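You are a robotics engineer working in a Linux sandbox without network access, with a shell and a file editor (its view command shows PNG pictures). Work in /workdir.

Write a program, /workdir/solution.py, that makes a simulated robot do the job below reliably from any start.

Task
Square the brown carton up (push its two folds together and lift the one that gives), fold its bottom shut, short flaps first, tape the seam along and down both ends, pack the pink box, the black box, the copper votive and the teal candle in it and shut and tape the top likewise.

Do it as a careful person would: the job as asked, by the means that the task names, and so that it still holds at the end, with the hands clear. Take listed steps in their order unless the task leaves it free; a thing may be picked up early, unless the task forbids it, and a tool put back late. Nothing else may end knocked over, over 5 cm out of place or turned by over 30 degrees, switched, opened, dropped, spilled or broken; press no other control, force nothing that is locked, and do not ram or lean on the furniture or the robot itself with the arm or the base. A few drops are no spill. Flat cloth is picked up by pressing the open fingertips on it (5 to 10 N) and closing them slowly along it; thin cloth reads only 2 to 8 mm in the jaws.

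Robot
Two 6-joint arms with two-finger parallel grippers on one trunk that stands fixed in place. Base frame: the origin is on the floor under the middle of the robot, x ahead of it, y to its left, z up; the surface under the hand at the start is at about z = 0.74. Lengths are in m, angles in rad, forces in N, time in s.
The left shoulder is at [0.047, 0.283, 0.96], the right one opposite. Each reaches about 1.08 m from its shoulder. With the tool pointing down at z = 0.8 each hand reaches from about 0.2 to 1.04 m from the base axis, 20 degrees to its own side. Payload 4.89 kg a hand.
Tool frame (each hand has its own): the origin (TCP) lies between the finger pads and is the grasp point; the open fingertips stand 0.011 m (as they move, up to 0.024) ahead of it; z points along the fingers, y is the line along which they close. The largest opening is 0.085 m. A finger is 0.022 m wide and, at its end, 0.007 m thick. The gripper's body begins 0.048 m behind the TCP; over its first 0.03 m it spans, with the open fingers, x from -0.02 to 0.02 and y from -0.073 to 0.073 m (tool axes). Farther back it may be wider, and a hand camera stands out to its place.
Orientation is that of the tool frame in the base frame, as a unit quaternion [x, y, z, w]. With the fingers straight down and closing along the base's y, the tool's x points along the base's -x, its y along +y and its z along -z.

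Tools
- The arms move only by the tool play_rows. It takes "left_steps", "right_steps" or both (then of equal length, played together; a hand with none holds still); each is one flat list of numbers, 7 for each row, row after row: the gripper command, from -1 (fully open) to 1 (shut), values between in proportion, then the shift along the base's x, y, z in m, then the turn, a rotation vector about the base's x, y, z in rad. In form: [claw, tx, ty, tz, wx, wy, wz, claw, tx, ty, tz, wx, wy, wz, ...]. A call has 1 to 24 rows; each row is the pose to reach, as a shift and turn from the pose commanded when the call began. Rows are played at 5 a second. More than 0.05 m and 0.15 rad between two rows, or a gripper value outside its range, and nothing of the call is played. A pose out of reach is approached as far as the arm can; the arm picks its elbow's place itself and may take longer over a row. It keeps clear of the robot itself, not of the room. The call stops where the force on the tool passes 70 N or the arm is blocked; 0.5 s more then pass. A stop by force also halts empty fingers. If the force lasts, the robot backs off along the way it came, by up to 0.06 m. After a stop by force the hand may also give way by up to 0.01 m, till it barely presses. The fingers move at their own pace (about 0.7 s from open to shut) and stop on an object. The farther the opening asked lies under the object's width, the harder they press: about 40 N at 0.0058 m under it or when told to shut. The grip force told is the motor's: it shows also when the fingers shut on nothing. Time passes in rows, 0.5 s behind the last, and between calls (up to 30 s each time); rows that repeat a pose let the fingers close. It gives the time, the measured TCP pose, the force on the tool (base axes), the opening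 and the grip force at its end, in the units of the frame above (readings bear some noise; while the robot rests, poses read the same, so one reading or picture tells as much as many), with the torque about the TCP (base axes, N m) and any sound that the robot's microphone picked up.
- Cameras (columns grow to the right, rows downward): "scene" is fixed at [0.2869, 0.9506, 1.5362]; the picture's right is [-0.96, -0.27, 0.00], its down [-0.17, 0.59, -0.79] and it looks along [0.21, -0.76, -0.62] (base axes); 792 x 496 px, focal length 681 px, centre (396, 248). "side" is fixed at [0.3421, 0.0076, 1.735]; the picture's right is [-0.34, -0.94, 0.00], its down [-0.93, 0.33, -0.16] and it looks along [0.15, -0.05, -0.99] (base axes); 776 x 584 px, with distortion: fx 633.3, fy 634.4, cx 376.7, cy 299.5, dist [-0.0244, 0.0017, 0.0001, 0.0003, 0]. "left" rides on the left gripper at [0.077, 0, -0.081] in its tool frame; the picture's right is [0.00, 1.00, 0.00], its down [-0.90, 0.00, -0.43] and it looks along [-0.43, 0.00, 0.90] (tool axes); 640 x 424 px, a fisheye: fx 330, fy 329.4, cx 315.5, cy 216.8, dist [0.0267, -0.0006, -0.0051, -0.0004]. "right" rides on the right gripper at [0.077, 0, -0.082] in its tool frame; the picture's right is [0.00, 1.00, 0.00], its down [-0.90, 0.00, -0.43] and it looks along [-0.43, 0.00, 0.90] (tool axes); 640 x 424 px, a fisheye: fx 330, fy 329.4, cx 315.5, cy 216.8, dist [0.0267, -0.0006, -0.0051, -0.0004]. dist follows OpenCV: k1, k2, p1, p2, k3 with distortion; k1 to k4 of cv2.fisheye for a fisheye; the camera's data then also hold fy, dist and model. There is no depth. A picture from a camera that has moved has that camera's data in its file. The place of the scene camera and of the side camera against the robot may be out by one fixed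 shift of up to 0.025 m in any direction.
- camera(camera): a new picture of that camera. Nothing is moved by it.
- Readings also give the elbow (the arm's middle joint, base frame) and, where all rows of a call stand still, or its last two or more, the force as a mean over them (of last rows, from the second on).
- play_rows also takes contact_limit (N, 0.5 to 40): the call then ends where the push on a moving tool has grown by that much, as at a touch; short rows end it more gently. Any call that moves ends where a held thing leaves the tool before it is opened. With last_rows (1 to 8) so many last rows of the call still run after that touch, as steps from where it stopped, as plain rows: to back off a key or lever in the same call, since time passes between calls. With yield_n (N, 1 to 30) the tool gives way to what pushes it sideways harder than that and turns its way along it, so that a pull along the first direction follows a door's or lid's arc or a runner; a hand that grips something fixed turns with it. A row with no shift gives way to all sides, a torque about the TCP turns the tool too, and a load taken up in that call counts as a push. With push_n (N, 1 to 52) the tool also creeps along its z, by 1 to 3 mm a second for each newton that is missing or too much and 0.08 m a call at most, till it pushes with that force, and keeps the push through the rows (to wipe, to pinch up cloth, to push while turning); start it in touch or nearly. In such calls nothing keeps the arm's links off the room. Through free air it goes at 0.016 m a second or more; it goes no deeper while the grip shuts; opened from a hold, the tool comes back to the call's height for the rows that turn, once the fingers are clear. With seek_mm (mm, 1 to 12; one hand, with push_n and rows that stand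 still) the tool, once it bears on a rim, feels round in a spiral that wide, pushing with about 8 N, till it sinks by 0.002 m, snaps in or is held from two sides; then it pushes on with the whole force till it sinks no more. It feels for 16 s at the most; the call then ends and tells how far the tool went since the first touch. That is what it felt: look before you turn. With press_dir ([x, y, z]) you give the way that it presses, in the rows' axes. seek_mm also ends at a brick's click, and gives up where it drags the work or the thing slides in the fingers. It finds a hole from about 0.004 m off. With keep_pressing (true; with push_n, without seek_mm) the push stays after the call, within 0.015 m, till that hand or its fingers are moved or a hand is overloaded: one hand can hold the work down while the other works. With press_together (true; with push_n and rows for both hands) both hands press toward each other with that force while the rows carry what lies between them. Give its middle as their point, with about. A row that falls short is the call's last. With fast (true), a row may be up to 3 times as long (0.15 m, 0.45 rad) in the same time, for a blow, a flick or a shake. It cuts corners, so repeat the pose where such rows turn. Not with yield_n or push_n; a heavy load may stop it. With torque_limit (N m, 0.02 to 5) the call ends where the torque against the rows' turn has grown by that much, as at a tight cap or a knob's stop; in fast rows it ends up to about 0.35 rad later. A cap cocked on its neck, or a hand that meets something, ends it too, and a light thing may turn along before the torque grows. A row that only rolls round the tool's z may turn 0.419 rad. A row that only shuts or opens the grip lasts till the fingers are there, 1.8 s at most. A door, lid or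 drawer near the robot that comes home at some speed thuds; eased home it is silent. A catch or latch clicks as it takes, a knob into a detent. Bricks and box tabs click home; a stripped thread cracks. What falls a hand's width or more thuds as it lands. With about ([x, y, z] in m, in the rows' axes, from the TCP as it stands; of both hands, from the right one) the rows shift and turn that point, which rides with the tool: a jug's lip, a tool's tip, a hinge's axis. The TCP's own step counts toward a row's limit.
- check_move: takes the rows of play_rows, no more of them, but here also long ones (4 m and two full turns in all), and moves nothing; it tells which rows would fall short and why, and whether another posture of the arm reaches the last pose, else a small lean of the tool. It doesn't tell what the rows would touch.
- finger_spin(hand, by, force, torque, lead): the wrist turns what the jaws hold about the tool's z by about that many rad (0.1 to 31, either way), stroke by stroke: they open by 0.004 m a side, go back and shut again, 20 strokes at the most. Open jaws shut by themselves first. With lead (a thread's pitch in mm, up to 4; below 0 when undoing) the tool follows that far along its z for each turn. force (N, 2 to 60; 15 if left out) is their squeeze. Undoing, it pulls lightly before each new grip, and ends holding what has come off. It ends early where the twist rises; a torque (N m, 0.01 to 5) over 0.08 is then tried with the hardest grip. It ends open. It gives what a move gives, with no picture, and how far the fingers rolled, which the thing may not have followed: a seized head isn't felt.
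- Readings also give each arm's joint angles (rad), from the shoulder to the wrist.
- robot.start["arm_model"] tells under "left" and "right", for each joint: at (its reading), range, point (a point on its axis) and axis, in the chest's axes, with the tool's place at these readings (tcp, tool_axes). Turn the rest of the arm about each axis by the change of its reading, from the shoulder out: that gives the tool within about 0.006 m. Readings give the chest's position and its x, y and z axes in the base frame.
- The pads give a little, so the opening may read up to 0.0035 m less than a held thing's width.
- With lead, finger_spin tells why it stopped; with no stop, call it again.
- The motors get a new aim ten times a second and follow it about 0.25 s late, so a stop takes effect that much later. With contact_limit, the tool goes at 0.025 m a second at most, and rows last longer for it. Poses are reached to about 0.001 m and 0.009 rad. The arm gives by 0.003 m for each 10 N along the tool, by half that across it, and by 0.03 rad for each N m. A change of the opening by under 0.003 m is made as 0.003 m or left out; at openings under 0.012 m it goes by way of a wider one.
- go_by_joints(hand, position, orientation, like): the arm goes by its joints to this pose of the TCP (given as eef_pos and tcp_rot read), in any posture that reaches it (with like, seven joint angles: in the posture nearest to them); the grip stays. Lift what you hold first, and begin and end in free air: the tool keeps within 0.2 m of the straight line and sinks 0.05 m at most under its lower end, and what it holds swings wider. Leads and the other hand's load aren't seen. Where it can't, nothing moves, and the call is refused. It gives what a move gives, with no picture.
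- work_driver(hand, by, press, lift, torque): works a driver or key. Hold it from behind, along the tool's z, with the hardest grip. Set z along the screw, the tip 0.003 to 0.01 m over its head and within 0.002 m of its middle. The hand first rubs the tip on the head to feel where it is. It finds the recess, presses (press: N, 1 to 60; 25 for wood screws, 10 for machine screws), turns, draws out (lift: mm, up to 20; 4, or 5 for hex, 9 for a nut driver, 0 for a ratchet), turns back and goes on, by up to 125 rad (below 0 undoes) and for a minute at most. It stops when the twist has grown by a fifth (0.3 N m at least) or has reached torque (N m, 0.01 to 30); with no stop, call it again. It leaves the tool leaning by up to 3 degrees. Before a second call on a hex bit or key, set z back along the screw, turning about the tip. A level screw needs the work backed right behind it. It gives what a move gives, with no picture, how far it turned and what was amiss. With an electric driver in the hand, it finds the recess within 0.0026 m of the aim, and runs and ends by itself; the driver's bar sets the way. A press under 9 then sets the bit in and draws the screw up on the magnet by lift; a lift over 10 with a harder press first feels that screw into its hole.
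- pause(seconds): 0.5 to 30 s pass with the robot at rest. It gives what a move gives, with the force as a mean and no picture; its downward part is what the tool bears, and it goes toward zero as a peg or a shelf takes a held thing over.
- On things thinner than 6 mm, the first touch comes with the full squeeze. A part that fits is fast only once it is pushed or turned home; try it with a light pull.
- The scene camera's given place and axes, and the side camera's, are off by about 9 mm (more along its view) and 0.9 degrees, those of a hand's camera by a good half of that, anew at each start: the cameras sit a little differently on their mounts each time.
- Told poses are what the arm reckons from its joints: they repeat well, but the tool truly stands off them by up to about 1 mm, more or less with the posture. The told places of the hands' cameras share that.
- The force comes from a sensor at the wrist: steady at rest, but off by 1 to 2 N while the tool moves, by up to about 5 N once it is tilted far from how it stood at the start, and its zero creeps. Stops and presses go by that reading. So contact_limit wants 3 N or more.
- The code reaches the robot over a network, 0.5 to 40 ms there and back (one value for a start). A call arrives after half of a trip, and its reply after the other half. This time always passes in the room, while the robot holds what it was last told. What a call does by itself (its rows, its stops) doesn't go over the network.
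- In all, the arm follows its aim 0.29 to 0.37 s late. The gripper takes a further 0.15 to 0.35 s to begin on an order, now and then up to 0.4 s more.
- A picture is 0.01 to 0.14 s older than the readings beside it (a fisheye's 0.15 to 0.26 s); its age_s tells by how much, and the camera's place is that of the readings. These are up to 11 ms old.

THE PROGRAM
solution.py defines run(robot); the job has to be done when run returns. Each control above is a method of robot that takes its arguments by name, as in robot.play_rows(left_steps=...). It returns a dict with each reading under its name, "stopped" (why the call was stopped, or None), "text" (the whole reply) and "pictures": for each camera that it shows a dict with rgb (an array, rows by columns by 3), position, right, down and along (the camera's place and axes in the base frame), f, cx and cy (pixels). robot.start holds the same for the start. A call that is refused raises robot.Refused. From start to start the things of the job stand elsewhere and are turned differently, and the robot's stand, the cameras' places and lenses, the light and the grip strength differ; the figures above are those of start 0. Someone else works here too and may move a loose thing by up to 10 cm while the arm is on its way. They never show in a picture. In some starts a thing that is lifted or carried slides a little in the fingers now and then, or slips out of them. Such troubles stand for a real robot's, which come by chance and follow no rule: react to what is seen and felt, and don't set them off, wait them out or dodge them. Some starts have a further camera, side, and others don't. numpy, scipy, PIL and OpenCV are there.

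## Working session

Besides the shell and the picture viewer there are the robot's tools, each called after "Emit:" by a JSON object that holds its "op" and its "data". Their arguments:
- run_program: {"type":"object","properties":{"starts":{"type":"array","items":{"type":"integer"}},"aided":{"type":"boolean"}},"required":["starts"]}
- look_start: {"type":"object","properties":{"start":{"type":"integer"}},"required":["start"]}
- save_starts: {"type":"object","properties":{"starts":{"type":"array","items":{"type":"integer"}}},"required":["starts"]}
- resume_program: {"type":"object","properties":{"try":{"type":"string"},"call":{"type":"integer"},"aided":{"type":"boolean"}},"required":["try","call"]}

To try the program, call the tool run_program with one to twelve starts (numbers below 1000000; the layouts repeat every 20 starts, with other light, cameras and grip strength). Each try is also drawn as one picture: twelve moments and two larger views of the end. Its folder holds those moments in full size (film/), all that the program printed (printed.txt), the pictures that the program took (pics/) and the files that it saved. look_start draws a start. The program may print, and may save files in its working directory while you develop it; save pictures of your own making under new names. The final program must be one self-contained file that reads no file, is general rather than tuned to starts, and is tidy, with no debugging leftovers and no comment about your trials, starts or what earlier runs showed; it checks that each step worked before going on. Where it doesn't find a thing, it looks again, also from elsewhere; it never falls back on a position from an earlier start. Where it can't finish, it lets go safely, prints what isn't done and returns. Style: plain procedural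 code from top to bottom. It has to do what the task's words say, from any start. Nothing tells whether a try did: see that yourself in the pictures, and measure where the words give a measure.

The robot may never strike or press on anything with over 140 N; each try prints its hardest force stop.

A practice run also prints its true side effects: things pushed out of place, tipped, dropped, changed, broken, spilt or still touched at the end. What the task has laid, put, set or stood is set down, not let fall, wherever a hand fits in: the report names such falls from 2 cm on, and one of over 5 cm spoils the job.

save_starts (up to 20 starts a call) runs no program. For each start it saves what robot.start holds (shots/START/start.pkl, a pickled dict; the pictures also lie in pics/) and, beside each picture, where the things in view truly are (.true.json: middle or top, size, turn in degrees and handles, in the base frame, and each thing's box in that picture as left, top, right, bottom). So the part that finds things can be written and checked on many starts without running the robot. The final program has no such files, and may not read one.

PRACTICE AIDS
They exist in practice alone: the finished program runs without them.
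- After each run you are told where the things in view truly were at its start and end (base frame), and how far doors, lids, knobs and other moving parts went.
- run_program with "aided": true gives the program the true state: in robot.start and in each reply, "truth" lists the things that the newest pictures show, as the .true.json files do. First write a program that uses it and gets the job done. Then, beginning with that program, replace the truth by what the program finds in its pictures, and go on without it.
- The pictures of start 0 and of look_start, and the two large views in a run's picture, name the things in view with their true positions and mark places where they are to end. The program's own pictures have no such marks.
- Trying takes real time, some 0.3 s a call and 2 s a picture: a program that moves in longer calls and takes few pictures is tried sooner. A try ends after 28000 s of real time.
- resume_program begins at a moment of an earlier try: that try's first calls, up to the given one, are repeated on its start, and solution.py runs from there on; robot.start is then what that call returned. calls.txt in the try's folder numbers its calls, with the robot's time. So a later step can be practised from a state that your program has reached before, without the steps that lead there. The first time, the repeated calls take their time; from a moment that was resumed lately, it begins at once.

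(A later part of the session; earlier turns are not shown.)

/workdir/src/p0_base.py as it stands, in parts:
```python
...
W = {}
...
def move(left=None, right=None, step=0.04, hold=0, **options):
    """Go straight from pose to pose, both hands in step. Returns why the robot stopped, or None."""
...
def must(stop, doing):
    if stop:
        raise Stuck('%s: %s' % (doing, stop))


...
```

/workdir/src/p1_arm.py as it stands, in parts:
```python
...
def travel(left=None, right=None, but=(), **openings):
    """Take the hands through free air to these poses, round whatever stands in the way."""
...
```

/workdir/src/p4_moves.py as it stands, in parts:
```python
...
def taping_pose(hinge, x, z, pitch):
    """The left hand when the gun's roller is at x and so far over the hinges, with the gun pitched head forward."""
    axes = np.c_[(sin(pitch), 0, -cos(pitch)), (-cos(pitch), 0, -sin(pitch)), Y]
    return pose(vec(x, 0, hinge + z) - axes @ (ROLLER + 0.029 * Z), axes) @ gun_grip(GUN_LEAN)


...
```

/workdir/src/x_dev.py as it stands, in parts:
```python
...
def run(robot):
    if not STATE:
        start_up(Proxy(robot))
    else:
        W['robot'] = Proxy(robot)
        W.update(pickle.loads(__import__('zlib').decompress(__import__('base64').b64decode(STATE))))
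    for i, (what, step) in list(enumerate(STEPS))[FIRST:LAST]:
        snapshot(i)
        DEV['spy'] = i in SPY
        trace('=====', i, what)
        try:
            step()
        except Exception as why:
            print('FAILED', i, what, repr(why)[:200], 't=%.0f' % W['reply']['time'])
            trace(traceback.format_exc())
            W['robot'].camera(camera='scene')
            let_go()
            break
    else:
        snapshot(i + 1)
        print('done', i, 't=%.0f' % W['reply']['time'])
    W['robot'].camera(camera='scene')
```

Emit:
{"op": "run_program", "data": {"starts": [0,2,3,4,9,10], "aided": true}}

```text
start 0: the program ran to its end; ended at 692 s after 301 calls; force stops 0; side effects: none; picture: runs/038_start0/film.png
truly, at the start (base frame, m): brown carton middle [0.545, 0.16, 0.742], turned -90.0 degrees; pink box middle [0.465, -0.274, 0.763], turned 117.0 degrees; brown carton inside top [0.5, 0.16, 0.823], turned -90.0 degrees; black box middle [0.645, -0.255, 0.757], turned 0.0 degrees; copper votive middle [0.512, -0.15, 0.771], turned 135.0 degrees; teal candle middle [0.559, -0.283, 0.773], turned 24.0 degrees; brown carton left top flap middle [0.632, 0.185, 0.748], turned to 0.0 degrees (shut 90.0, open 0.0); brown carton front top flap middle [0.636, 0.16, 0.742], turned to 0.0 degrees (shut 90.0, open 0.0); brown carton left wall middle [0.545, 0.185, 0.748], turned to 2.0 degrees (shut 90.0, open 0.0); red tape gun middle [0.549, 0.374, 0.769], turned 10.0 degrees; carton leaflet middle [0.884, 0.08, 0.873], turned -90.0 degrees; brown carton left bottom flap middle [0.458, 0.185, 0.748], turned to 0.0 degrees (shut 90.0, open 0.0); brown carton back top flap middle [0.636, 0.0, 0.751], turned to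 0.0 degrees (shut 90.0, open 0.0); brown carton front bottom flap middle [0.454, 0.16, 0.742], turned to 0.0 degrees (shut 90.0, open 0.0); brown carton back wall middle [0.545, 0.0, 0.751], turned to 178.0 degrees (shut 90.0, open 0.0); brown carton right top flap middle [0.632, -0.025, 0.745], turned to -0.0 degrees (shut 90.0, open 0.0)
truly, at the end (base frame, m): brown carton middle [0.491, 0.091, 0.792], turned 16.0 degrees; pink box middle [0.546, 0.049, 0.77], turned -74.0 degrees; brown carton inside top [0.513, 0.013, 0.748], turned 16.0 degrees; black box middle [0.491, -0.025, 0.764], turned -75.0 degrees; copper votive middle [0.568, -0.023, 0.778], turned 131.0 degrees; teal candle middle [0.469, 0.047, 0.78], turned 130.0 degrees; brown carton front top flap middle [0.502, 0.052, 0.843], turned to 90.1 degrees (shut 90.0, open 0.0); brown carton left top flap middle [0.452, -0.003, 0.839], turned to 90.0 degrees (shut 90.0, open 0.0); brown carton back top flap middle [0.531, -0.025, 0.843], turned to 90.2 degrees (shut 90.0, open 0.0); brown carton right top flap middle [0.581, 0.03, 0.839], turned to 90.0 degrees (shut 90.0, open 0.0); brown carton left wall middle [0.414, -0.016, 0.792], turned to 87.6 degrees (shut 90.0, open 0.0); brown carton back wall middle [0.542, -0.064, 0.792], turned to 92.4 degrees (shut 90.0, open 0.0); brown carton right wall middle [0.619, 0.042, 0.792], turned to 87.6 degrees (shut 90.0, open 0.0); brown carton left bottom flap middle [0.452, -0.003, 0.745], turned to 89.7 degrees (shut 90.0, open 0.0); brown carton front bottom flap middle [0.502, 0.052, 0.742], turned to 90.0 degrees (shut 90.0, open 0.0); brown carton back bottom flap middle [0.531, -0.025, 0.742], turned to 90.0 degrees (shut 90.0, open 0.0)
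truly, parts that move: brown carton left top flap turns from 90 (shut) to 0 (open) degrees: 0 at the start, -45.2 to 90.5 on the way, 90 at the end; brown carton front top flap turns from 90 (shut) to 0 (open) degrees: 0 at the start, -47 to 90.3 on the way, 90.1 at the end; brown carton left wall turns from 90 (shut) to 0 (open) degrees: 2 at the start, 2 to 135 on the way, 87.6 at the end; brown carton left bottom flap turns from 90 (shut) to 0 (open) degrees: 0 at the start, -0.2 to 91.4 on the way, 89.7 at the end; brown carton back top flap turns from 90 (shut) to 0 (open) degrees: 0 at the start, -44.4 to 90.3 on the way, 90.2 at the end; brown carton front bottom flap turns from 90 (shut) to 0 (open) degrees: 0 at the start, 0 to 90.3 on the way, 90 at the end; brown carton back wall turns from 90 (shut) to 0 (open) degrees: 178 at the start, 45 to 178 on the way, 92.4 at the end; brown carton right top flap turns from 90 (shut) to 0 (open) degrees: -0 at the start, -46.8 to 90 on the way, 90 at the end
done 9 t=692

start 2: the program ran to its end; ended at 762 s after 329 calls; force stops 0; side effects: none; picture: runs/038_start2/film.png
truly, at the start (base frame, m): brown carton middle [0.486, 0.236, 0.742], turned -76.0 degrees; pink box middle [0.396, -0.12, 0.763], turned -102.0 degrees; brown carton inside top [0.443, 0.225, 0.823], turned -76.0 degrees; black box middle [0.608, -0.044, 0.757], turned 19.0 degrees; copper votive middle [0.309, -0.079, 0.771], turned 149.0 degrees; teal candle middle [0.306, -0.25, 0.773], turned 167.0 degrees; red tape gun middle [0.473, 0.454, 0.769], turned 3.0 degrees; brown carton right wall middle [0.531, 0.056, 0.745], turned to 2.0 degrees (shut 90.0, open 0.0); brown carton left top flap middle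 [0.565, 0.281, 0.748], turned to 0.0 degrees (shut 90.0, open 0.0); brown carton back wall middle [0.525, 0.081, 0.751], turned to 178.0 degrees (shut 90.0, open 0.0); brown carton right bottom flap middle [0.446, 0.035, 0.745], turned to -0.0 degrees (shut 90.0, open 0.0); brown carton back bottom flap middle [0.436, 0.058, 0.751], turned to 0.0 degrees (shut 90.0, open 0.0); brown carton right top flap middle [0.616, 0.078, 0.745], turned to -0.0 degrees (shut 90.0, open 0.0); brown carton back top flap middle [0.613, 0.103, 0.751], turned to 0.0 degrees (shut 90.0, open 0.0); carton leaflet middle [0.82, 0.023, 0.873], turned -88.0 degrees; brown carton front top flap middle [0.575, 0.258, 0.742], turned to 0.0 degrees (shut 90.0, open 0.0)
truly, at the end (base frame, m): brown carton middle [0.466, 0.177, 0.792], turned 24.0 degrees; pink box middle [0.523, 0.143, 0.77], turned -65.0 degrees; brown carton inside top [0.499, 0.102, 0.748], turned 24.0 degrees; black box middle [0.482, 0.061, 0.764], turned 114.0 degrees; copper votive middle [0.556, 0.075, 0.778], turned 54.0 degrees; teal candle middle [0.45, 0.128, 0.78], turned -34.0 degrees; brown carton right top flap middle [0.563, 0.129, 0.839], turned to 89.7 degrees (shut 90.0, open 0.0); brown carton back top flap middle [0.522, 0.067, 0.843], turned to 89.9 degrees (shut 90.0, open 0.0); brown carton front top flap middle [0.482, 0.139, 0.843], turned to 90.0 degrees (shut 90.0, open 0.0); brown carton right wall middle [0.599, 0.147, 0.792], turned to 87.6 degrees (shut 90.0, open 0.0); brown carton left top flap middle [0.441, 0.078, 0.839], turned to 89.7 degrees (shut 90.0, open 0.0); brown carton back wall middle [0.538, 0.03, 0.792], turned to 92.4 degrees (shut 90.0, open 0.0); brown carton back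 bottom flap middle [0.522, 0.067, 0.742], turned to 90.0 degrees (shut 90.0, open 0.0); brown carton front bottom flap middle [0.482, 0.139, 0.742], turned to 90.0 degrees (shut 90.0, open 0.0); brown carton left wall middle [0.404, 0.059, 0.792], turned to 87.6 degrees (shut 90.0, open 0.0); brown carton left bottom flap middle [0.441, 0.078, 0.745], turned to 89.7 degrees (shut 90.0, open 0.0)
truly, parts that move: brown carton right wall turns from 90 (shut) to 0 (open) degrees: 2 at the start, 2 to 135 on the way, 87.6 at the end; brown carton left top flap turns from 90 (shut) to 0 (open) degrees: 0 at the start, -46 to 90.9 on the way, 89.7 at the end; brown carton back wall turns from 90 (shut) to 0 (open) degrees: 178 at the start, 45 to 178 on the way, 92.4 at the end; brown carton right bottom flap turns from 90 (shut) to 0 (open) degrees: -0 at the start, -0.5 to 93.3 on the way, 89.7 at the end; brown carton back bottom flap turns from 90 (shut) to 0 (open) degrees: 0 at the start, 0 to 90.3 on the way, 90 at the end; brown carton right top flap turns from 90 (shut) to 0 (open) degrees: -0 at the start, -46.1 to 90 on the way, 89.7 at the end; brown carton back top flap turns from 90 (shut) to 0 (open) degrees: 0 at the start, -45.6 to 90 on the way, 89.9 at the end; brown carton front top flap turns from 90 (shut) to 0 (open) degrees: 0 at the start, -45.2 to 90.3 on the way, 90 at the end
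FAILED 9 tape its top Stuck('the tape does not hold') t=754

start 3: the program ran to its end; ended at 191 s after 74 calls; force stops 0; side effects: none; picture: runs/038_start3/film.png
truly, at the start (base frame, m): brown carton middle [0.78, 0.169, 0.742], turned -106.0 degrees; pink box middle [0.733, -0.266, 0.763], turned -21.0 degrees; brown carton inside top [0.737, 0.182, 0.823], turned -106.0 degrees; black box middle [0.557, -0.133, 0.757], turned 46.0 degrees; copper votive middle [0.558, 0.082, 0.771], turned 176.0 degrees; teal candle middle [0.467, 0.052, 0.773], turned 100.0 degrees; video lamp switch middle [0.529, -0.461, 1.033], slid to 0.008 (shut 0.0, open 0.008); brown carton left bottom flap middle [0.703, 0.218, 0.748], turned to 0.0 degrees (shut 90.0, open 0.0); brown carton front bottom flap middle [0.692, 0.195, 0.742], turned to 0.0 degrees (shut 90.0, open 0.0); brown carton left wall middle [0.787, 0.193, 0.748], turned to 2.0 degrees (shut 90.0, open 0.0); brown carton back bottom flap middle [0.647, 0.042, 0.751], turned to 0.0 degrees (shut 90.0, open 0.0); brown carton back wall middle [0.735, 0.016, 0.751], turned to 178.0 degrees (shut 90.0, open 0.0)
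truly, at the end (base frame, m): brown carton middle [0.538, 0.08, 0.871], turned -165.0 degrees; pink box middle [0.733, -0.266, 0.763], turned -21.0 degrees; brown carton inside top [0.56, 0.001, 0.916], turned -165.0 degrees; black box middle [0.57, -0.2, 0.757], turned 60.0 degrees; copper votive middle [0.765, -0.366, 0.771], turned -123.0 degrees; teal candle middle [0.658, -0.185, 0.773], turned -110.0 degrees; brown carton front bottom flap middle [0.538, 0.079, 0.963], turned to 0.8 degrees (shut 90.0, open 0.0); brown carton back bottom flap middle [0.579, -0.078, 0.963], turned to 0.0 degrees (shut 90.0, open 0.0); brown carton right bottom flap middle [0.455, -0.028, 0.959], turned to -0.6 degrees (shut 90.0, open 0.0); brown carton left bottom flap middle [0.661, 0.029, 0.959], turned to 0.8 degrees (shut 90.0, open 0.0); brown carton back wall middle [0.579, -0.079, 0.871], turned to 90.9 degrees (shut 90.0, open 0.0); brown carton right wall middle [0.455, -0.028, 0.871], turned to 89.1 degrees (shut 90.0, open 0.0); brown carton left wall middle [0.662, 0.029, 0.871], turned to 89.1 degrees (shut 90.0, open 0.0); brown carton front top flap middle [0.538, 0.08, 0.78], turned to 0.2 degrees (shut 90.0, open 0.0); brown carton right top flap middle [0.455, -0.027, 0.784], turned to -0.0 degrees (shut 90.0, open 0.0); brown carton back top flap middle [0.579, -0.078, 0.78], turned to 0.4 degrees (shut 90.0, open 0.0)
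truly, parts that move: video lamp switch slides from 0 (shut) to 8 (open) mm: 8 at the start, 8 to 8 on the way, 8 at the end; brown carton left bottom flap turns from 90 (shut) to 0 (open) degrees: 0 at the start, 0 to 2.2 on the way, 0.8 at the end; brown carton front bottom flap turns from 90 (shut) to 0 (open) degrees: 0 at the start, 0 to 0.8 on the way, 0.8 at the end; brown carton left wall turns from 90 (shut) to 0 (open) degrees: 2 at the start, 2 to 126.9 on the way, 89.1 at the end; brown carton back bottom flap turns from 90 (shut) to 0 (open) degrees: 0 at the start, 0 to 0 on the way, 0 at the end; brown carton back wall turns from 90 (shut) to 0 (open) degrees: 178 at the start, 53.1 to 178 on the way, 90.9 at the end; brown carton right bottom flap turns from 90 (shut) to 0 (open) degrees: -0 at the start, -1.9 to -0 on the way, -0.6 at the end; brown carton left top flap turns from 90 (shut) to 0 (open) degrees: 0 at the start, 0 to 0 on the way, -0 at the end
FAILED 3 fold its bottom shut Stuck('a pose is out of reach') t=183

start 4: the program ran to its end; ended at 97 s after 52 calls; force stops 0; side effects: none; picture: runs/038_start4/film.png
truly, at the start (base frame, m): brown carton middle [0.347, 0.143, 0.742], turned -63.0 degrees; pink box middle [0.253, -0.196, 0.763], turned -48.0 degrees; brown carton inside top [0.307, 0.123, 0.823], turned -63.0 degrees; black box middle [0.567, -0.193, 0.757], turned -139.0 degrees; copper votive middle [0.433, -0.25, 0.771], turned -37.0 degrees; teal candle middle [0.347, -0.245, 0.773], turned 101.0 degrees; carton leaflet middle [0.743, 0.009, 0.873], turned -91.0 degrees; video lamp switch middle [0.65, -0.502, 1.033], slid to 0.008 (shut 0.0, open 0.008); brown carton front top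 flap middle [0.428, 0.185, 0.742], turned to 0.0 degrees (shut 90.0, open 0.0); brown carton left top flap middle [0.413, 0.205, 0.748], turned to 0.0 degrees (shut 90.0, open 0.0); red tape gun middle [0.436, 0.416, 0.769], turned 11.0 degrees; brown carton back top flap middle [0.501, 0.042, 0.751], turned to 0.0 degrees (shut 90.0, open 0.0); brown carton right top flap middle [0.509, 0.018, 0.745], turned to -0.0 degrees (shut 90.0, open 0.0); brown carton left wall middle [0.335, 0.166, 0.748], turned to 2.0 degrees (shut 90.0, open 0.0); brown carton right wall middle [0.431, -0.022, 0.745], turned to 2.0 degrees (shut 90.0, open 0.0); brown carton back wall middle [0.419, 0.001, 0.751], turned to 178.0 degrees (shut 90.0, open 0.0)
truly, at the end (base frame, m): brown carton middle [0.395, -0.009, 0.742], turned -85.0 degrees; pink box middle [0.253, -0.196, 0.763], turned -48.0 degrees; brown carton inside top [0.351, -0.013, 0.823], turned -85.0 degrees; black box middle [0.567, -0.193, 0.757], turned -139.0 degrees; copper votive middle [0.433, -0.25, 0.771], turned -37.0 degrees; teal candle middle [0.347, -0.245, 0.773], turned 101.0 degrees; brown carton right bottom flap middle [0.318, -0.139, 0.821], turned to -0.0 degrees (shut 90.0, open 0.0); brown carton back bottom flap middle [0.307, -0.049, 0.902], turned to 0.0 degrees (shut 90.0, open 0.0); brown carton left bottom flap middle [0.3, 0.074, 0.822], turned to 0.0 degrees (shut 90.0, open 0.0); brown carton right wall middle [0.405, -0.131, 0.822], turned to 78.3 degrees (shut 90.0, open 0.0); brown carton back wall middle [0.398, -0.041, 0.902], turned to 101.7 degrees (shut 90.0, open 0.0); brown carton front bottom flap middle [0.304, -0.017, 0.742], turned to 0.0 degrees (shut 90.0, open 0.0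); brown carton left wall middle [0.387, 0.082, 0.822], turned to 78.3 degrees (shut 90.0, open 0.0); brown carton right top flap middle [0.492, -0.124, 0.821], turned to -0.0 degrees (shut 90.0, open 0.0); brown carton back top flap middle [0.489, -0.033, 0.902], turned to 0.0 degrees (shut 90.0, open 0.0); brown carton left top flap middle [0.474, 0.089, 0.822], turned to 0.0 degrees (shut 90.0, open 0.0)
truly, parts that move: video lamp switch slides from 0 (shut) to 8 (open) mm: 8 at the start, 8 to 8 on the way, 8 at the end; brown carton front top flap turns from 90 (shut) to 0 (open) degrees: 0 at the start, 0 to 0.1 on the way, 0.1 at the end; brown carton left top flap turns from 90 (shut) to 0 (open) degrees: 0 at the start, 0 to 0 on the way, 0 at the end; brown carton back top flap turns from 90 (shut) to 0 (open) degrees: 0 at the start, 0 to 0 on the way, 0 at the end; brown carton right top flap turns from 90 (shut) to 0 (open) degrees: -0 at the start, -0 to -0 on the way, -0 at the end; brown carton left wall turns from 90 (shut) to 0 (open) degrees: 2 at the start, 2 to 135 on the way, 78.3 at the end; brown carton right wall turns from 90 (shut) to 0 (open) degrees: 2 at the start, 2 to 78.3 on the way, 78.3 at the end; brown carton back wall turns from 90 (shut) to 0 (open) degrees: 178 at the start, 45 to 178 on the way, 101.7 at the end
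FAILED 2 stand it on end Stuck('on the way: out of reach') t=93

start 9: the program ran to its end; ended at 552 s after 240 calls; force stops 0; side effects: none; picture: runs/038_start9/film.png
truly, at the start (base frame, m): brown carton middle [0.751, 0.094, 0.742], turned -131.0 degrees; pink box middle [0.447, -0.234, 0.763], turned 43.0 degrees; brown carton inside top [0.717, 0.124, 0.823], turned -131.0 degrees; black box middle [0.359, -0.173, 0.757], turned 36.0 degrees; copper votive middle [0.423, -0.068, 0.771], turned -89.0 degrees; teal candle middle [0.382, 0.084, 0.773], turned -75.0 degrees; carton leaflet middle [0.744, -0.262, 0.873], turned -139.0 degrees; brown carton left bottom flap middle [0.701, 0.171, 0.748], turned to 0.0 degrees (shut 90.0, open 0.0); brown carton front bottom flap middle [0.682, 0.154, 0.742], turned to 0.0 degrees (shut 90.0, open 0.0); brown carton back bottom flap middle [0.577, 0.034, 0.751], turned to 0.0 degrees (shut 90.0, open 0.0); brown carton right wall middle [0.629, -0.046, 0.745], turned to 2.0 degrees (shut 90.0, open 0.0); brown carton back wall middle [0.646, -0.026, 0.751], turned to 178.0 degrees (shut 90.0, open 0.0); brown carton right bottom flap middle [0.563, 0.012, 0.745], turned to -0.0 degrees (shut 90.0, open 0.0); brown carton back top flap middle [0.715, -0.086, 0.751], turned to 0.0 degrees (shut 90.0, open 0.0); brown carton left wall middle [0.767, 0.113, 0.748], turned to 2.0 degrees (shut 90.0, open 0.0); red tape gun middle [0.87, 0.254, 0.769], turned -45.0 degrees
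truly, at the end (base frame, m): brown carton middle [0.442, 0.02, 0.792], turned 8.0 degrees; pink box middle [0.49, -0.026, 0.77], turned 98.0 degrees; brown carton inside top [0.454, -0.061, 0.748], turned 8.0 degrees; black box middle [0.495, 0.145, 0.757], turned -120.0 degrees; copper votive middle [0.585, 0.205, 0.771], turned 58.0 degrees; teal candle middle [0.63, 0.28, 0.773], turned -90.0 degrees; brown carton front top flap middle [0.44, 0.034, 0.881], turned to -20.1 degrees (shut 90.0, open 0.0); brown carton right top flap middle [0.578, -0.043, 0.877], turned to -21.8 degrees (shut 90.0, open 0.0); brown carton right wall middle [0.563, -0.046, 0.792], turned to 87.6 degrees (shut 90.0, open 0.0); brown carton front bottom flap middle [0.448, -0.02, 0.742], turned to 90.1 degrees (shut 90.0, open 0.0); brown carton right bottom flap middle [0.523, -0.053, 0.746], turned to 89.8 degrees (shut 90.0, open 0.0); brown carton left bottom flap middle [0.391, -0.068, 0.746], turned to 89.8 degrees (shut 90.0, open 0.0); brown carton back bottom flap middle [0.466, -0.101, 0.742], turned to 90.1 degrees (shut 90.0, open 0.0); brown carton left wall middle [0.351, -0.075, 0.792], turned to 87.6 degrees (shut 90.0, open 0.0); brown carton left top flap middle [0.338, -0.078, 0.878], turned to -19.4 degrees (shut 90.0, open 0.0); brown carton back wall middle [0.471, -0.141, 0.792], turned to 92.4 degrees (shut 90.0, open 0.0)
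truly, parts that move: brown carton left bottom flap turns from 90 (shut) to 0 (open) degrees: 0 at the start, 0 to 92.7 on the way, 89.8 at the end; brown carton front bottom flap turns from 90 (shut) to 0 (open) degrees: 0 at the start, 0 to 90.3 on the way, 90.1 at the end; brown carton back bottom flap turns from 90 (shut) to 0 (open) degrees: 0 at the start, 0 to 90.3 on the way, 90.1 at the end; brown carton right wall turns from 90 (shut) to 0 (open) degrees: 2 at the start, 2 to 90.3 on the way, 87.6 at the end; brown carton back wall turns from 90 (shut) to 0 (open) degrees: 178 at the start, 45.1 to 178 on the way, 92.4 at the end; brown carton right bottom flap turns from 90 (shut) to 0 (open) degrees: -0 at the start, -2.3 to 93.5 on the way, 89.8 at the end; brown carton back top flap turns from 90 (shut) to 0 (open) degrees: 0 at the start, -45.7 to 1.6 on the way, -20.6 at the end; brown carton left wall turns from 90 (shut) to 0 (open) degrees: 2 at the start, 2 to 134.9 on the way, 87.6 at the end
FAILED 7 pack the goods Stuck('on the way: out of reach') t=547

start 10: the program ran to its end; ended at 863 s after 361 calls; force stops 0; side effects: none; picture: runs/038_start10/film.png
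truly, at the start (base frame, m): brown carton middle [0.456, 0.314, 0.742], turned -94.0 degrees; pink box middle [0.517, -0.006, 0.763], turned 13.0 degrees; brown carton inside top [0.412, 0.317, 0.823], turned -94.0 degrees; black box middle [0.648, -0.021, 0.757], turned 14.0 degrees; copper votive middle [0.474, -0.113, 0.771], turned 135.0 degrees; teal candle middle [0.39, -0.036, 0.773], turned 108.0 degrees; brown carton right top flap middle [0.53, 0.123, 0.745], turned to -0.0 degrees (shut 90.0, open 0.0); brown carton back top flap middle [0.536, 0.148, 0.751], turned to 0.0 degrees (shut 90.0, open 0.0); red tape gun middle [0.437, 0.551, 0.769], turned 13.0 degrees; brown carton right wall middle [0.443, 0.129, 0.745], turned to 2.0 degrees (shut 90.0, open 0.0); brown carton back wall middle [0.445, 0.154, 0.751], turned to 178.0 degrees (shut 90.0, open 0.0); brown carton left top flap middle [0.545, 0.332, 0.748], turned to 0.0 degrees (shut 90.0, open 0.0); video lamp switch middle [0.7, -0.352, 1.033], slid to 0.008 (shut 0.0, open 0.008); brown carton left wall middle [0.458, 0.339, 0.748], turned to 2.0 degrees (shut 90.0, open 0.0); carton leaflet middle [0.758, 0.256, 0.873], turned -83.0 degrees; brown carton right bottom flap middle [0.356, 0.135, 0.745], turned to -0.0 degrees (shut 90.0, open 0.0)
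truly, at the end (base frame, m): brown carton middle [0.407, 0.082, 0.792], turned 9.0 degrees; pink box middle [0.456, 0.035, 0.77], turned 99.0 degrees; brown carton inside top [0.419, 0.001, 0.748], turned 9.0 degrees; black box middle [0.393, -0.033, 0.764], turned 99.0 degrees; copper votive middle [0.469, -0.039, 0.778], turned -36.0 degrees; teal candle middle [0.38, 0.042, 0.78], turned -77.0 degrees; brown carton right top flap middle [0.488, 0.01, 0.839], turned to 89.7 degrees (shut 90.0, open 0.0); brown carton back top flap middle [0.432, -0.039, 0.843], turned to 89.9 degrees (shut 90.0, open 0.0); brown carton front top flap middle [0.413, 0.042, 0.843], turned to 89.9 degrees (shut 90.0, open 0.0); brown carton right wall middle [0.528, 0.017, 0.792], turned to 87.6 degrees (shut 90.0, open 0.0); brown carton left top flap middle [0.357, -0.007, 0.839], turned to 89.7 degrees (shut 90.0, open 0.0); brown carton back wall middle [0.438, -0.079, 0.792], turned to 92.4 degrees (shut 90.0, open 0.0); red tape gun middle [0.441, 0.553, 0.769], turned 14.0 degrees; brown carton back bottom flap middle [0.432, -0.039, 0.742], turned to 90.0 degrees (shut 90.0, open 0.0); brown carton front bottom flap middle [0.413, 0.041, 0.742], turned to 90.0 degrees (shut 90.0, open 0.0); brown carton left wall middle [0.317, -0.015, 0.792], turned to 87.6 degrees (shut 90.0, open 0.0)
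truly, parts that move: brown carton right top flap turns from 90 (shut) to 0 (open) degrees: -0 at the start, -46.1 to 90 on the way, 89.7 at the end; brown carton back top flap turns from 90 (shut) to 0 (open) degrees: 0 at the start, -45.9 to 90.3 on the way, 89.9 at the end; brown carton right wall turns from 90 (shut) to 0 (open) degrees: 2 at the start, 2 to 135 on the way, 87.6 at the end; brown carton back wall turns from 90 (shut) to 0 (open) degrees: 178 at the start, 45 to 178 on the way, 92.4 at the end; brown carton left top flap turns from 90 (shut) to 0 (open) degrees: 0 at the start, -46.4 to 90.8 on the way, 89.7 at the end; video lamp switch slides from 0 (shut) to 8 (open) mm: 8 at the start, 8 to 8 on the way, 8 at the end; brown carton left wall turns from 90 (shut) to 0 (open) degrees: 2 at the start, 2 to 135 on the way, 87.6 at the end; brown carton right bottom flap turns from 90 (shut) to 0 (open) degrees: -0 at the start, -0.5 to 93 on the way, 89.7 at the end
FAILED 9 tape its top Stuck('the tape gun could not be picked up') t=855
```

```bash
cd /workdir; for s in 3 4 9; do echo == $s; grep -B6 -A40 -m1 Traceback runs/038_start$s/log.txt | grep -vE '^\s*[~^]+\s*$|^    ' | cut -c1-330 | head -14; done
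```

```text
== 3
 182.6    . l[496, 110, 1128] F[0.6, 0.4, 1.1] o30 r[497, -109, 1129] F[-0.8, -0.3, 0.1] o30 
 182.6   pic 15 left TRUE [0.538, 0.08, 0.871] -165.0 90 bbf=0 btf=0 bw=90 fbf=0 ftf=0 lbf=0 lw=89 rbf=0 rtf=0 rw=89
 182.6   pic 16 right TRUE [0.538, 0.08, 0.871] -165.0 90 bbf=0 btf=0 bw=90 fbf=0 ftf=0 lbf=0 lw=89 rbf=0 rtf=0 rw=89
 182.6 sleeve [ 0.558 -0.001 15.529  2.212  2.304  0.203  2.167  2.21 ] 0.486 0.672
 182.6 lying [ 0.587 -0.014 14.542 -1.259  1.194 -1.167  0.    -1.003] 0.188 0.264
 182.6 ===== 3 fold its bottom shut
 182.6 Traceback (most recent call last):
  File "solution.py", line 1887, in run
  File "solution.py", line 1783, in <lambda>
  File "solution.py", line 1558, in fold_flaps
  File "solution.py", line 352, in travel
<run_path>.Stuck: a pose is out of reach

 182.6   pic 17 scene TRUE [0.538, 0.08, 0.871] -165.0 90 bbf=0 btf=0 bw=90 fbf=0 ftf=0 lbf=0 lw=89 rbf=0 rtf=0 rw=89
== 4
  82.6 lying [  0.394  -0.026   4.711  10.377   3.327 -11.626  -1.022  10.571] 0.431 0.683
  82.6 ===== 2 stand it on end
  87.4    . l[237, -4, 1044] F[0.0, 1.1, -1.8] o30 r[369, -143, 1346] F[-0.7, -1.4, 1.8] o30 
  90.7    . l[209, 67, 870] F[-0.2, 1.2, -2.6] o30 r[235, -139, 887] F[-0.3, -0.3, 0.0] o30 right hand out of reach, approached as far as the arm can: row 13 (row 13: the arm would meet the robot's body; short by 0.021 m and 0.035 rad)
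  91.7    . l[209, 66, 870] F[-0.4, 1.7, -2.4] o30 r[236, -139, 887] F[-0.2, 0.1, 0.5] o30 right hand out of reach, approached as far as the arm can: row 1 (row 1: the arm would meet the robot's body; short by 0.021 m and 0.035 rad)
  92.6    . l[208, 66, 869] F[-0.2, 1.7, -2.7] o30 r[236, -139, 887] F[0.0, -0.3, 0.6] o30 right hand out of reach, approached as far as the arm can: row 1 (row 1: the arm would meet the robot's body; short by 0.021 m and 0.035 rad)
  92.6 Traceback (most recent call last):
  File "solution.py", line 1887, in run
  File "solution.py", line 1507, in stand_on_end
  File "solution.py", line 366, in travel
  File "solution.py", line 183, in must
<run_path>.Stuck: on the way: out of reach

  92.6   pic 14 scene TRUE [0.395, -0.009, 0.742] -85.0 0 bbf=0 btf=0 bw=101 fbf=0 lbf=0 ltf=0 lw=78 rbf=0 rtf=0 rw=78
== 9
 534.7    . l[422, 77, 1155] F[-0.2, 0.5, -0.5] o0 r[490, -31, 998] F[1.0, 0.0, -0.3] o56 
 534.7 grasp black box (0.495 0.145 0.740 | 60.0) 0.033
 540.6    . l[422, 77, 1155] F[-0.4, 0.0, -0.8] o0 r[601, -105, 1144] F[1.3, 0.7, 0.9] o59 
 545.1    . l[422, 77, 1155] F[-0.2, 1.3, -0.3] o0 r[533, 162, 862] F[1.0, 0.3, 0.2] o59 right hand out of reach, approached as far as the arm can: row 19 (row 19: the arm would meet the other arm; short by 0.018 m and 0.087 rad)
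 546.0    . l[422, 77, 1155] F[0.0, 1.0, -0.3] o0 r[533, 162, 862] F[1.0, -0.2, -0.1] o59 right hand out of reach, approached as far as the arm can: row 1 (row 1: the arm would meet the other arm; short by 0.021 m and 0.105 rad)
 546.9    . l[422, 77, 1155] F[-0.1, 0.7, -0.4] o0 r[533, 162, 862] F[1.0, 0.2, 0.2] o59 right hand out of reach, approached as far as the arm can: row 1 (row 1: the arm would meet the other arm; short by 0.021 m and 0.105 rad)
 546.9 Traceback (most recent call last):
  File "solution.py", line 1887, in run
  File "solution.py", line 1772, in pack_goods
  File "solution.py", line 1751, in pack
  File "solution.py", line 1327, in pick_up
  File "solution.py", line 366, in travel
  File "solution.py", line 183, in must
<run_path>.Stuck: on the way: out of reach
```

```bash
cd /workdir && ./lg 038_start2 9 | cut -c1-150 | head -90
```

```text
 538.1 ===== 9 tape its top
 538.1 gun slant 15
 542.6 l[407,434,877] F1,0,-1 o60 r[562,127,866] F2,-1,7 o61g2
542.6 pic 34 left [0.463,0.175,0.792] 24.0 90 bbf=90 btf=89 fbf=90 ftf=89 ltf=89 rbf=89 rtf=89
 542.6 gun [0.476 0.456 3.47 ] 0.825 0.793
 544.0 l[413,433,813] F1,0,-1 o60 
 546.5 l[425,434,769] F1,0,-1 o60 
 548.5 l[425,434,769] F1,0,-1 o22g8 
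 550.7 l[425,434,821] F1,0,-4 o22g8 
 552.6 
 554.6 l[425,434,939] F2,0,-5 o23g40 
 555.9 r[562,128,866] F-1,-3,11 o61g4
 561.0 l[421,265,1011] F-2,0,-4 o23g40 
 563.5 l[450,202,1011] F-2,2,-3 o22g40 
 564.7 l[440,224,1071] F-2,0,-4 o22g40 
 570.0 l[296,6,1034] F-2,0,-4 o22g40 
 571.8 l[305,12,976] F-2,0,-4 o22g40 
 573.5 l[319,18,976] F-5,-2,-4 o22g40 
 574.7 l[322,19,975] F-7,-2,-4 o22g40 r[562,128,866] F1,-1,10 o61g3 heard: rip,snap,rip
 576.0 
 577.2 l[324,20,976] F-7,-2,-3 o23g41 
 580.6 l[340,28,1044] F-2,0,-4 o22g40 heard: snap,rip,rip
 583.9 l[382,46,1053] F-2,0,3 o22g40 
 583.9 tape heard 4 2 False
 585.7 l[382,46,1136] F-2,0,-4 o22g40 
 590.2 l[334,201,1327] F-2,-1,-6 o22g40 heard: snap
 594.2 l[425,435,938] F1,0,-5 o22g41 
 597.3 l[426,435,795] F1,0,-3 o22g40 
 599.2 l[426,435,772] F1,0,-2 o22g40 r[562,128,866] F1,0,0 o60 @ 1 (left hand): TOUCH
 601.2 l[426,435,772] F1,0,0 o61 
 602.7 l[415,434,871] F1,0,-2 o61 
 605.7 l[438,211,1129] F1,0,-1 o61 
605.7 pic 35 left [0.464,0.175,0.792] 24.0 90 bbf=90 btf=90 fbf=90 ftf=90 lbf=89 ltf=89 rbf=89 rtf=89
 608.2 l[548,271,1102] F0,0,0 o61 
608.2 pic 36 left
 608.2 top shut [ 0.502 0.101 24.569 -2.306 90. 89.938 90. 89.976] 0.747 0.808
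 608.2 gun slant 15
 612.8 l[409,433,877] F1,0,-1 o61 
612.8 pic 37 left [0.464,0.175,0.792] 24.0 90 bbf=90 btf=90 fbf=90 ftf=90 ltf=89 rbf=89 rtf=89
 612.8 gun [0.477 0.456 3.467] 0.864 0.784
 614.1 l[414,434,812] F1,0,0 o61 
 616.6 l[426,435,769] F1,0,-1 o61 
 618.6 l[426,435,769] F1,0,-1 o22g9 
 620.9 l[426,435,821] F1,0,-5 o22g9 
 622.7 
 624.9 l[425,435,939] F1,0,-6 o23g41 
 626.1 r[562,128,866] F-1,0,4 o60
 627.3 r[562,128,866] F-2,-1,8 o60
 628.6 r[562,128,866] F-3,-1,11 o61g2
 633.4 l[421,266,1011] F-2,0,-4 o22g40 
 636.1 l[451,203,1010] F-3,2,-3 o22g40 
 637.4 l[441,224,1070] F-2,0,-4 o22g40 
 642.4 l[296,7,1033] F-2,1,-4 o22g40 
 644.3 l[306,12,977] F-2,0,-5 o22g39 
 645.9 l[320,18,977] F-5,0,-5 o22g40 
 647.1 l[323,19,976] F-6,-1,-4 o22g40 heard: rip
 648.4 l[325,20,977] F-6,-2,-4 o22g40 r[562,129,866] F0,0,10 o61g2
 649.6 heard: snap,rip
 653.1 l[342,28,1045] F-2,0,-4 o22g40 heard: snap,rip,rip
 656.3 l[383,47,1053] F-3,0,3 o22g40 heard: rip
 656.3 tape heard 5 2 False
 658.1 l[383,47,1137] F-2,1,-4 o22g40 
 662.6 l[335,202,1327] F-2,0,-6 o22g40 heard: snap
 666.6 l[426,436,938] F1,0,-5 o22g40 
 669.7 l[426,435,794] F1,0,-2 o22g40 
 671.6 l[427,435,772] F1,1,-1 o22g40 r[563,129,866] F0,0,1 o60 @ 1 (left hand): TOUCH
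 673.6 l[426,435,772] F1,0,0 o61 
 675.2 l[416,434,871] F1,0,-1 o61 
 678.3 l[439,212,1129] F1,1,0 o61 
678.3 pic 38 left [0.465,0.176,0.792] 24.0 90 bbf=90 btf=90 fbf=90 ftf=90 lbf=89 ltf=89 rbf=89 rtf=89
 680.8 l[548,271,1102] F0,0,0 o61 
680.8 pic 39 left
 680.8 top shut [ 0.503 0.102 24.495 -2.326 90. 89.933 90. 89.981] 0.754 0.815
 680.8 gun slant 15
 685.3 l[410,435,877] F1,0,-1 o61 
685.3 pic 40 left [0.465,0.176,0.792] 24.0 90 bbf=90 btf=89 fbf=90 ftf=90 ltf=89 rbf=89 rtf=89
 685.3 gun [0.477 0.457 3.38 ] 0.871 0.784
 686.7 l[414,435,812] F0,0,0 o61 
 689.1 l[425,436,769] F1,0,-1 o61 
 691.2 l[425,436,768] F0,0,-1 o22g10 
 693.4 l[426,435,820] F0,1,-4 o22g10 
 695.3 
 697.3 l[425,435,939] F1,0,-6 o22g40 
 698.5 r[562,129,866] F-1,0,4 o60
 699.8 r[562,129,866] F-2,-1,8 o60
 701.0 r[562,129,866] F-3,-1,10 o61g2
 705.9 l[422,266,1010] F-2,0,-4 o22g40 
 708.3 l[451,203,1010] F-2,1,-4 o22g40 
 709.6 l[441,225,1071] F-2,1,-4 o22g40 
 714.5 l[296,8,1034] F-2,1,-4 o22g40 
```

```bash
cd /workdir && for s in 0 2 9 10; do echo == $s; ./lg 038_start$s 4 9 -q | grep -E "heard|near, top|===== [49]|slant" | sed -E 's/l\[[^]]*\] F[^ ]* o[0-9g]*//; s/r\[[^]]*\] F[^ ]* o[0-9g]*//; s/ +/ /g; s/tape heard/T/; s/heard: //' | tr '\n' ';' | cut -c1-1500; echo; done
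```

```text
== 0
 180.2 ===== 4 tape its bottom; 180.2 gun slant 25; 216.3 rip; 221.0 rip; 224.3 T 2 0 True; 225.6 rip; 228.9 rip; 234.8 rip; 234.8 T 3 0 True; 246.1 rip; 252.2 rip,rip,rip; 260.5 rip; 264.9 rip; 264.9 T 6 0 True; 267.5 rip; 272.9 rip; 272.9 T 2 0 True; 275.0 snap; 570.0 ===== 9 tape its top; 570.0 gun slant 25; 606.8 rip; 612.8 rip,rip; 616.1 T 3 0 True; 627.1 rip; 629.2 rip; 629.2 T 2 0 True; 637.9 rip,rip; 641.4 rip,rip; 653.2 rip; 657.3 rip; 660.8 T 6 0 True; 666.2 rip,rip; 666.2 T 2 0 True; 668.3 snap,rip,snap;

== 2
 174.8 ===== 4 tape its bottom; 174.8 gun slant 15; 215.5 rip,rip; 218.8 rip; 218.8 T 3 0 True; 223.3 rip; 229.1 rip; 229.1 T 2 0 True; 237.6 rip; 241.1 rip,rip,rip; 249.2 rip; 254.8 rip; 256.1 T 6 0 True; 260.1 rip,rip; 260.1 T 2 0 True; 262.2 snap; 538.1 ===== 9 tape its top; 538.1 gun slant 15; 574.7 rip,snap,rip; 580.6 snap,rip,rip; 583.9 T 4 2 False; 590.2 snap; 608.2 gun slant 15; 647.1 rip; 649.6 snap,rip; 653.1 snap,rip,rip; 656.3 rip; 656.3 T 5 2 False; 662.6 snap; 680.8 gun slant 15; 719.2 rip; 723.9 snap,rip,rip; 727.1 rip; 727.1 T 4 1 False; 729.5 snap;

== 9
 314.3 ===== 4 tape its bottom; 314.3 gun slant 25; 357.3 rip,rip; 360.6 rip; 360.6 T 3 0 True; 365.4 rip; 367.5 rip; 367.5 T 2 0 True; 380.3 rip; 383.8 rip,rip,rip; 392.3 rip; 395.7 rip; 397.0 T 6 0 True; 401.3 rip; 401.3 T 1 0 True; 403.4 snap;

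== 10
 252.7 ===== 4 tape its bottom; 252.7 gun slant 10; 296.1 rip,rip; 299.4 rip; 299.4 T 3 0 True; 306.8 rip; 308.9 rip; 308.9 T 2 0 True; 317.7 rip,rip; 321.2 rip,rip; 329.3 rip; 333.5 rip; 336.7 rip; 337.9 T 7 0 True; 343.4 rip; 343.4 T 1 0 True; 345.5 snap; 642.8 ===== 9 tape its top; 642.8 gun slant 10; 683.2 rip,snap,rip; 690.6 snap,rip,rip; 693.9 rip; 693.9 T 5 2 False; 701.0 snap; 720.2 gun slant 10; 725.0 gun slant 0; 729.6 gun slant 25; 738.4 gun slant 15; 744.0 gun slant 10; 782.3 rip; 783.6 snap,rip; 788.4 snap,rip,rip; 791.7 rip; 791.7 T 5 2 False; 794.2 snap; 817.9 gun slant 10; 822.7 gun slant 0; 827.4 gun slant 25; 835.0 gun slant 10; 840.6 gun slant 25; 848.4 gun slant 25;
```

```bash
cd /workdir && for a in "0 4" "0 9" "2 4" "10 4" "10 9"; do set -- $a; echo == $a; ./lg 038_start$1 $2 | sed -E 's/r\[[^]]*\] F[^ ]* o[0-9g]*//' | grep -v pic | sed -n '5,19p' | sed -E 's/^ *[0-9.]+ //' | tr '\n' ';' | cut -c1-900; echo; done
```

```text
== 0 4
l[482,345,809] F-1,0,2 o60 ;l[501,348,769] F-1,0,2 o60 ;l[501,348,769] F-2,0,2 o22g16 ;l[501,348,786] F-1,0,-2 o22g16 ;;l[501,348,938] F-1,0,-3 o22g40 ;l[456,185,1087] F2,2,-3 o22g39 ;l[479,119,1087] F2,3,-4 o22g39 ;l[470,142,1147] F2,2,-4 o22g40 ;l[310,-62,1110] F3,2,-3 o22g40 ;l[319,-58,1054] F2,2,-3 o22g39 ;l[334,-54,1054] F0,1,-3 o22g39 ;l[337,-52,1053] F-2,1,-3 o22g40 ;heard: rip;l[339,-52,1054] F-3,0,-3 o22g40 ;

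== 0 9
l[486,345,810] F-1,0,2 o60 ;l[505,348,769] F0,1,2 o60 ;l[504,348,769] F-2,0,3 o22g16 ;l[504,348,786] F-1,0,-2 o22g16 ;;l[504,348,938] F-1,0,-2 o22g40 ;;l[463,190,1011] F2,2,-3 o22g39 ;l[482,122,1010] F3,4,-4 o22g39 ;l[475,146,1071] F2,2,-4 o22g40 ;l[301,-47,1033] F2,2,-3 o22g39 ;l[311,-45,977] F2,2,-3 o22g39 ;l[325,-40,977] F-1,1,-3 o22g39 ;l[328,-39,976] F-2,0,-3 o22g39 heard: rip;;

== 2 4
l[410,433,813] F0,0,-1 o60 ;l[422,433,769] F0,0,0 o60 ;l[422,433,769] F0,0,-1 o22g9 ;l[422,434,821] F0,0,-4 o22g8 ;;l[422,434,939] F0,0,-5 o23g40 ;;l[404,251,1087] F-3,1,-4 o23g41 ;l[442,191,1088] F-3,2,-4 o22g40 ;l[429,213,1148] F-2,0,-4 o22g40 ;l[310,-19,1110] F-2,0,-4 o22g40 ;l[318,-14,1054] F-3,0,-4 o22g40 ;l[331,-6,1054] F-5,-1,-4 o22g40 ;l[334,-3,1054] F-7,-2,-4 o22g40 ;l[336,-3,1054] F-7,-2,-5 o22g40 ;

== 10 4
l[384,521,813] F0,0,0 o60 ;l[391,522,769] F0,0,0 o60 ;l[391,523,769] F0,0,0 o22g4 ;l[391,524,838] F0,0,-3 o22g7 ;;l[392,523,938] F0,0,-4 o22g23 ;;;l[386,177,1088] F1,0,-3 o22g24 ;l[401,108,1087] F0,2,-2 o22g24 ;l[396,132,1147] F1,1,-3 o22g23 ;l[207,-48,1110] F1,0,-2 o22g23 ;l[217,-46,1054] F1,0,-3 o22g23 ;l[232,-42,1054] F-2,0,-3 o22g23 ;l[235,-42,1054] F-3,0,-2 o23g23 ;

== 10 9
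l[384,521,814] F-1,-1,0 o60 ;l[392,523,769] F-1,-1,0 o60 ;l[392,523,769] F0,0,0 o22g5 ;l[392,523,838] F-1,0,-3 o22g6 ;;l[392,523,939] F-1,-1,-4 o22g24 ;;;;l[390,180,1011] F0,1,-3 o22g24 ;l[402,112,1011] F0,2,-3 o22g23 ;l[398,136,1070] F0,0,-3 o22g23 ;l[201,-34,1034] F0,1,-3 o22g23 ;l[210,-34,976] F0,1,-2 o22g23 ;l[226,-31,976] F-3,0,-2 o22g24 ;
```

```bash
cd /workdir && SPY=9 ./mk 9 038_start2 9; grep -n "" runs/038_start2/calls.txt | sed -n '245,250p' | cut -c1-100; ls runs/038_start10/pics | tail -22 | tr '\n' ' '
```

```text
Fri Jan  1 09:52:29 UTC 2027
resume 038_start2 call ['228', '538.1', 's', 'play_rows']
245:245 574.7 s play_rows
246:246 576.0 s play_rows
247:247 577.2 s play_rows
248:248 580.6 s play_rows
249:249 583.9 s play_rows
250:250 585.7 s play_rows
358_left.json 358_left.png 388_left.json 388_left.png 390_left.json 390_left.png 393_left.json 393_left.png 395_left.json 395_left.png 398_left.json 398_left.png 400_left.json 400_left.png 403_left.json 403_left.png 406_left.json 406_left.png 407_scene.json 407_scene.png 410_scene.json 410_scene.png 
```

```bash
cd /workdir && cat > e_t.py <<'EOF'

def lay_tape(hinge):
    frame = W['things']['carton']
    def roll(*points, step=0.006):
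        must(move(left=[frame @ taping_pose(hinge, *point) for point in points], step=step, hold=2), 'taping')
        W['robot'].camera(camera='scene'); W['robot'].camera(camera='left')
    travel(left=frame @ taping_pose(hinge, -0.145, 0.01, 15))
    roll((-0.135, -0.047, 15), step=0.015)
    for x in (-0.125, -0.119, -0.116, -0.113):
        roll((x, -0.047, 15))
    for z in (-0.04, -0.03, -0.02, -0.01, 0.004):
        roll((-0.113, z, 15))
    raise SystemExit
EOF
EXP=e_t.py ./mk 9 038_start2 9; sed -i 's/except Exception as why:/except (Exception, SystemExit) as why:/; s/^            let_go()$/            isinstance(why, SystemExit) or let_go()/' src/x_dev.py;  EXP=e_t.py ./mk 9 038_start2 9
```

```text
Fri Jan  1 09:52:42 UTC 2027
resume 038_start2 call ['228', '538.1', 's', 'play_rows']
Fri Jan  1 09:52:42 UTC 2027
resume 038_start2 call ['228', '538.1', 's', 'play_rows']
```

Emit:
{"op": "resume_program", "data": {"try": "038_start2", "call": 228, "aided": true}}

```text
start 2: the program ran to its end; ended at 587 s after 47 calls; force stops 0; side effects: carton back top is still touched; carton front top is still touched; tape gun is still touched; picture: runs/039_start2/film.png
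truly, at the start (base frame, m): brown carton middle [0.486, 0.236, 0.742], turned -76.0 degrees; pink box middle [0.396, -0.12, 0.763], turned -102.0 degrees; brown carton inside top [0.443, 0.225, 0.823], turned -76.0 degrees; black box middle [0.608, -0.044, 0.757], turned 19.0 degrees; copper votive middle [0.309, -0.079, 0.771], turned 149.0 degrees; teal candle middle [0.306, -0.25, 0.773], turned 167.0 degrees; red tape gun middle [0.473, 0.454, 0.769], turned 3.0 degrees; brown carton right wall middle [0.531, 0.056, 0.745], turned to 2.0 degrees (shut 90.0, open 0.0); brown carton left top flap middle [0.565, 0.281, 0.748], turned to 0.0 degrees (shut 90.0, open 0.0); brown carton back wall middle [0.525, 0.081, 0.751], turned to 178.0 degrees (shut 90.0, open 0.0); brown carton right bottom flap middle [0.446, 0.035, 0.745], turned to -0.0 degrees (shut 90.0, open 0.0); brown carton back bottom flap middle [0.436, 0.058, 0.751], turned to 0.0 degrees (shut 90.0, open 0.0); brown carton right top flap middle [0.616, 0.078, 0.745], turned to -0.0 degrees (shut 90.0, open 0.0); brown carton back top flap middle [0.613, 0.103, 0.751], turned to 0.0 degrees (shut 90.0, open 0.0); carton leaflet middle [0.82, 0.023, 0.873], turned -88.0 degrees; brown carton front top flap middle [0.575, 0.258, 0.742], turned to 0.0 degrees (shut 90.0, open 0.0)
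truly, at the end (base frame, m): brown carton middle [0.463, 0.175, 0.792], turned 24.0 degrees; pink box middle [0.521, 0.142, 0.77], turned -65.0 degrees; brown carton inside top [0.497, 0.1, 0.748], turned 24.0 degrees; black box middle [0.481, 0.059, 0.764], turned 115.0 degrees; copper votive middle [0.555, 0.074, 0.778], turned 54.0 degrees; teal candle middle [0.448, 0.126, 0.78], turned -34.0 degrees; brown carton right top flap middle [0.561, 0.127, 0.839], turned to 89.7 degrees (shut 90.0, open 0.0); brown carton back top flap middle [0.52, 0.066, 0.843], turned to 90.0 degrees (shut 90.0, open 0.0); red tape gun middle [0.319, 0.017, 0.97], turned 22.0 degrees; brown carton right wall middle [0.597, 0.146, 0.792], turned to 87.6 degrees (shut 90.0, open 0.0); brown carton front top flap middle [0.48, 0.138, 0.843], turned to 90.0 degrees (shut 90.0, open 0.0); brown carton back wall middle [0.537, 0.028, 0.792], turned to 92.4 degrees (shut 90.0, open 0.0); brown carton left top flap middle [0.439, 0.076, 0.839], turned to 89.7 degrees (shut 90.0, open 0.0); brown carton back bottom flap middle [0.52, 0.066, 0.742], turned to 90.0 degrees (shut 90.0, open 0.0); brown carton front bottom flap middle [0.48, 0.138, 0.742], turned to 90.0 degrees (shut 90.0, open 0.0); brown carton left bottom flap middle [0.439, 0.076, 0.745], turned to 89.7 degrees (shut 90.0, open 0.0)
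truly, parts that move: brown carton right wall turns from 90 (shut) to 0 (open) degrees: 2 at the start, 2 to 135 on the way, 87.6 at the end; brown carton left top flap turns from 90 (shut) to 0 (open) degrees: 0 at the start, -46 to 90.9 on the way, 89.7 at the end; brown carton back wall turns from 90 (shut) to 0 (open) degrees: 178 at the start, 45 to 178 on the way, 92.4 at the end; brown carton right bottom flap turns from 90 (shut) to 0 (open) degrees: -0 at the start, -0.5 to 93.3 on the way, 89.7 at the end; brown carton back bottom flap turns from 90 (shut) to 0 (open) degrees: 0 at the start, 0 to 90.3 on the way, 90 at the end; brown carton right top flap turns from 90 (shut) to 0 (open) degrees: -0 at the start, -46.1 to 90 on the way, 89.7 at the end; brown carton back top flap turns from 90 (shut) to 0 (open) degrees: 0 at the start, -45.6 to 90 on the way, 90 at the end; brown carton front top flap turns from 90 (shut) to 0 (open) degrees: 0 at the start, -45.2 to 90.3 on the way, 90 at the end
FAILED 9 tape its top SystemExit() t=587
```

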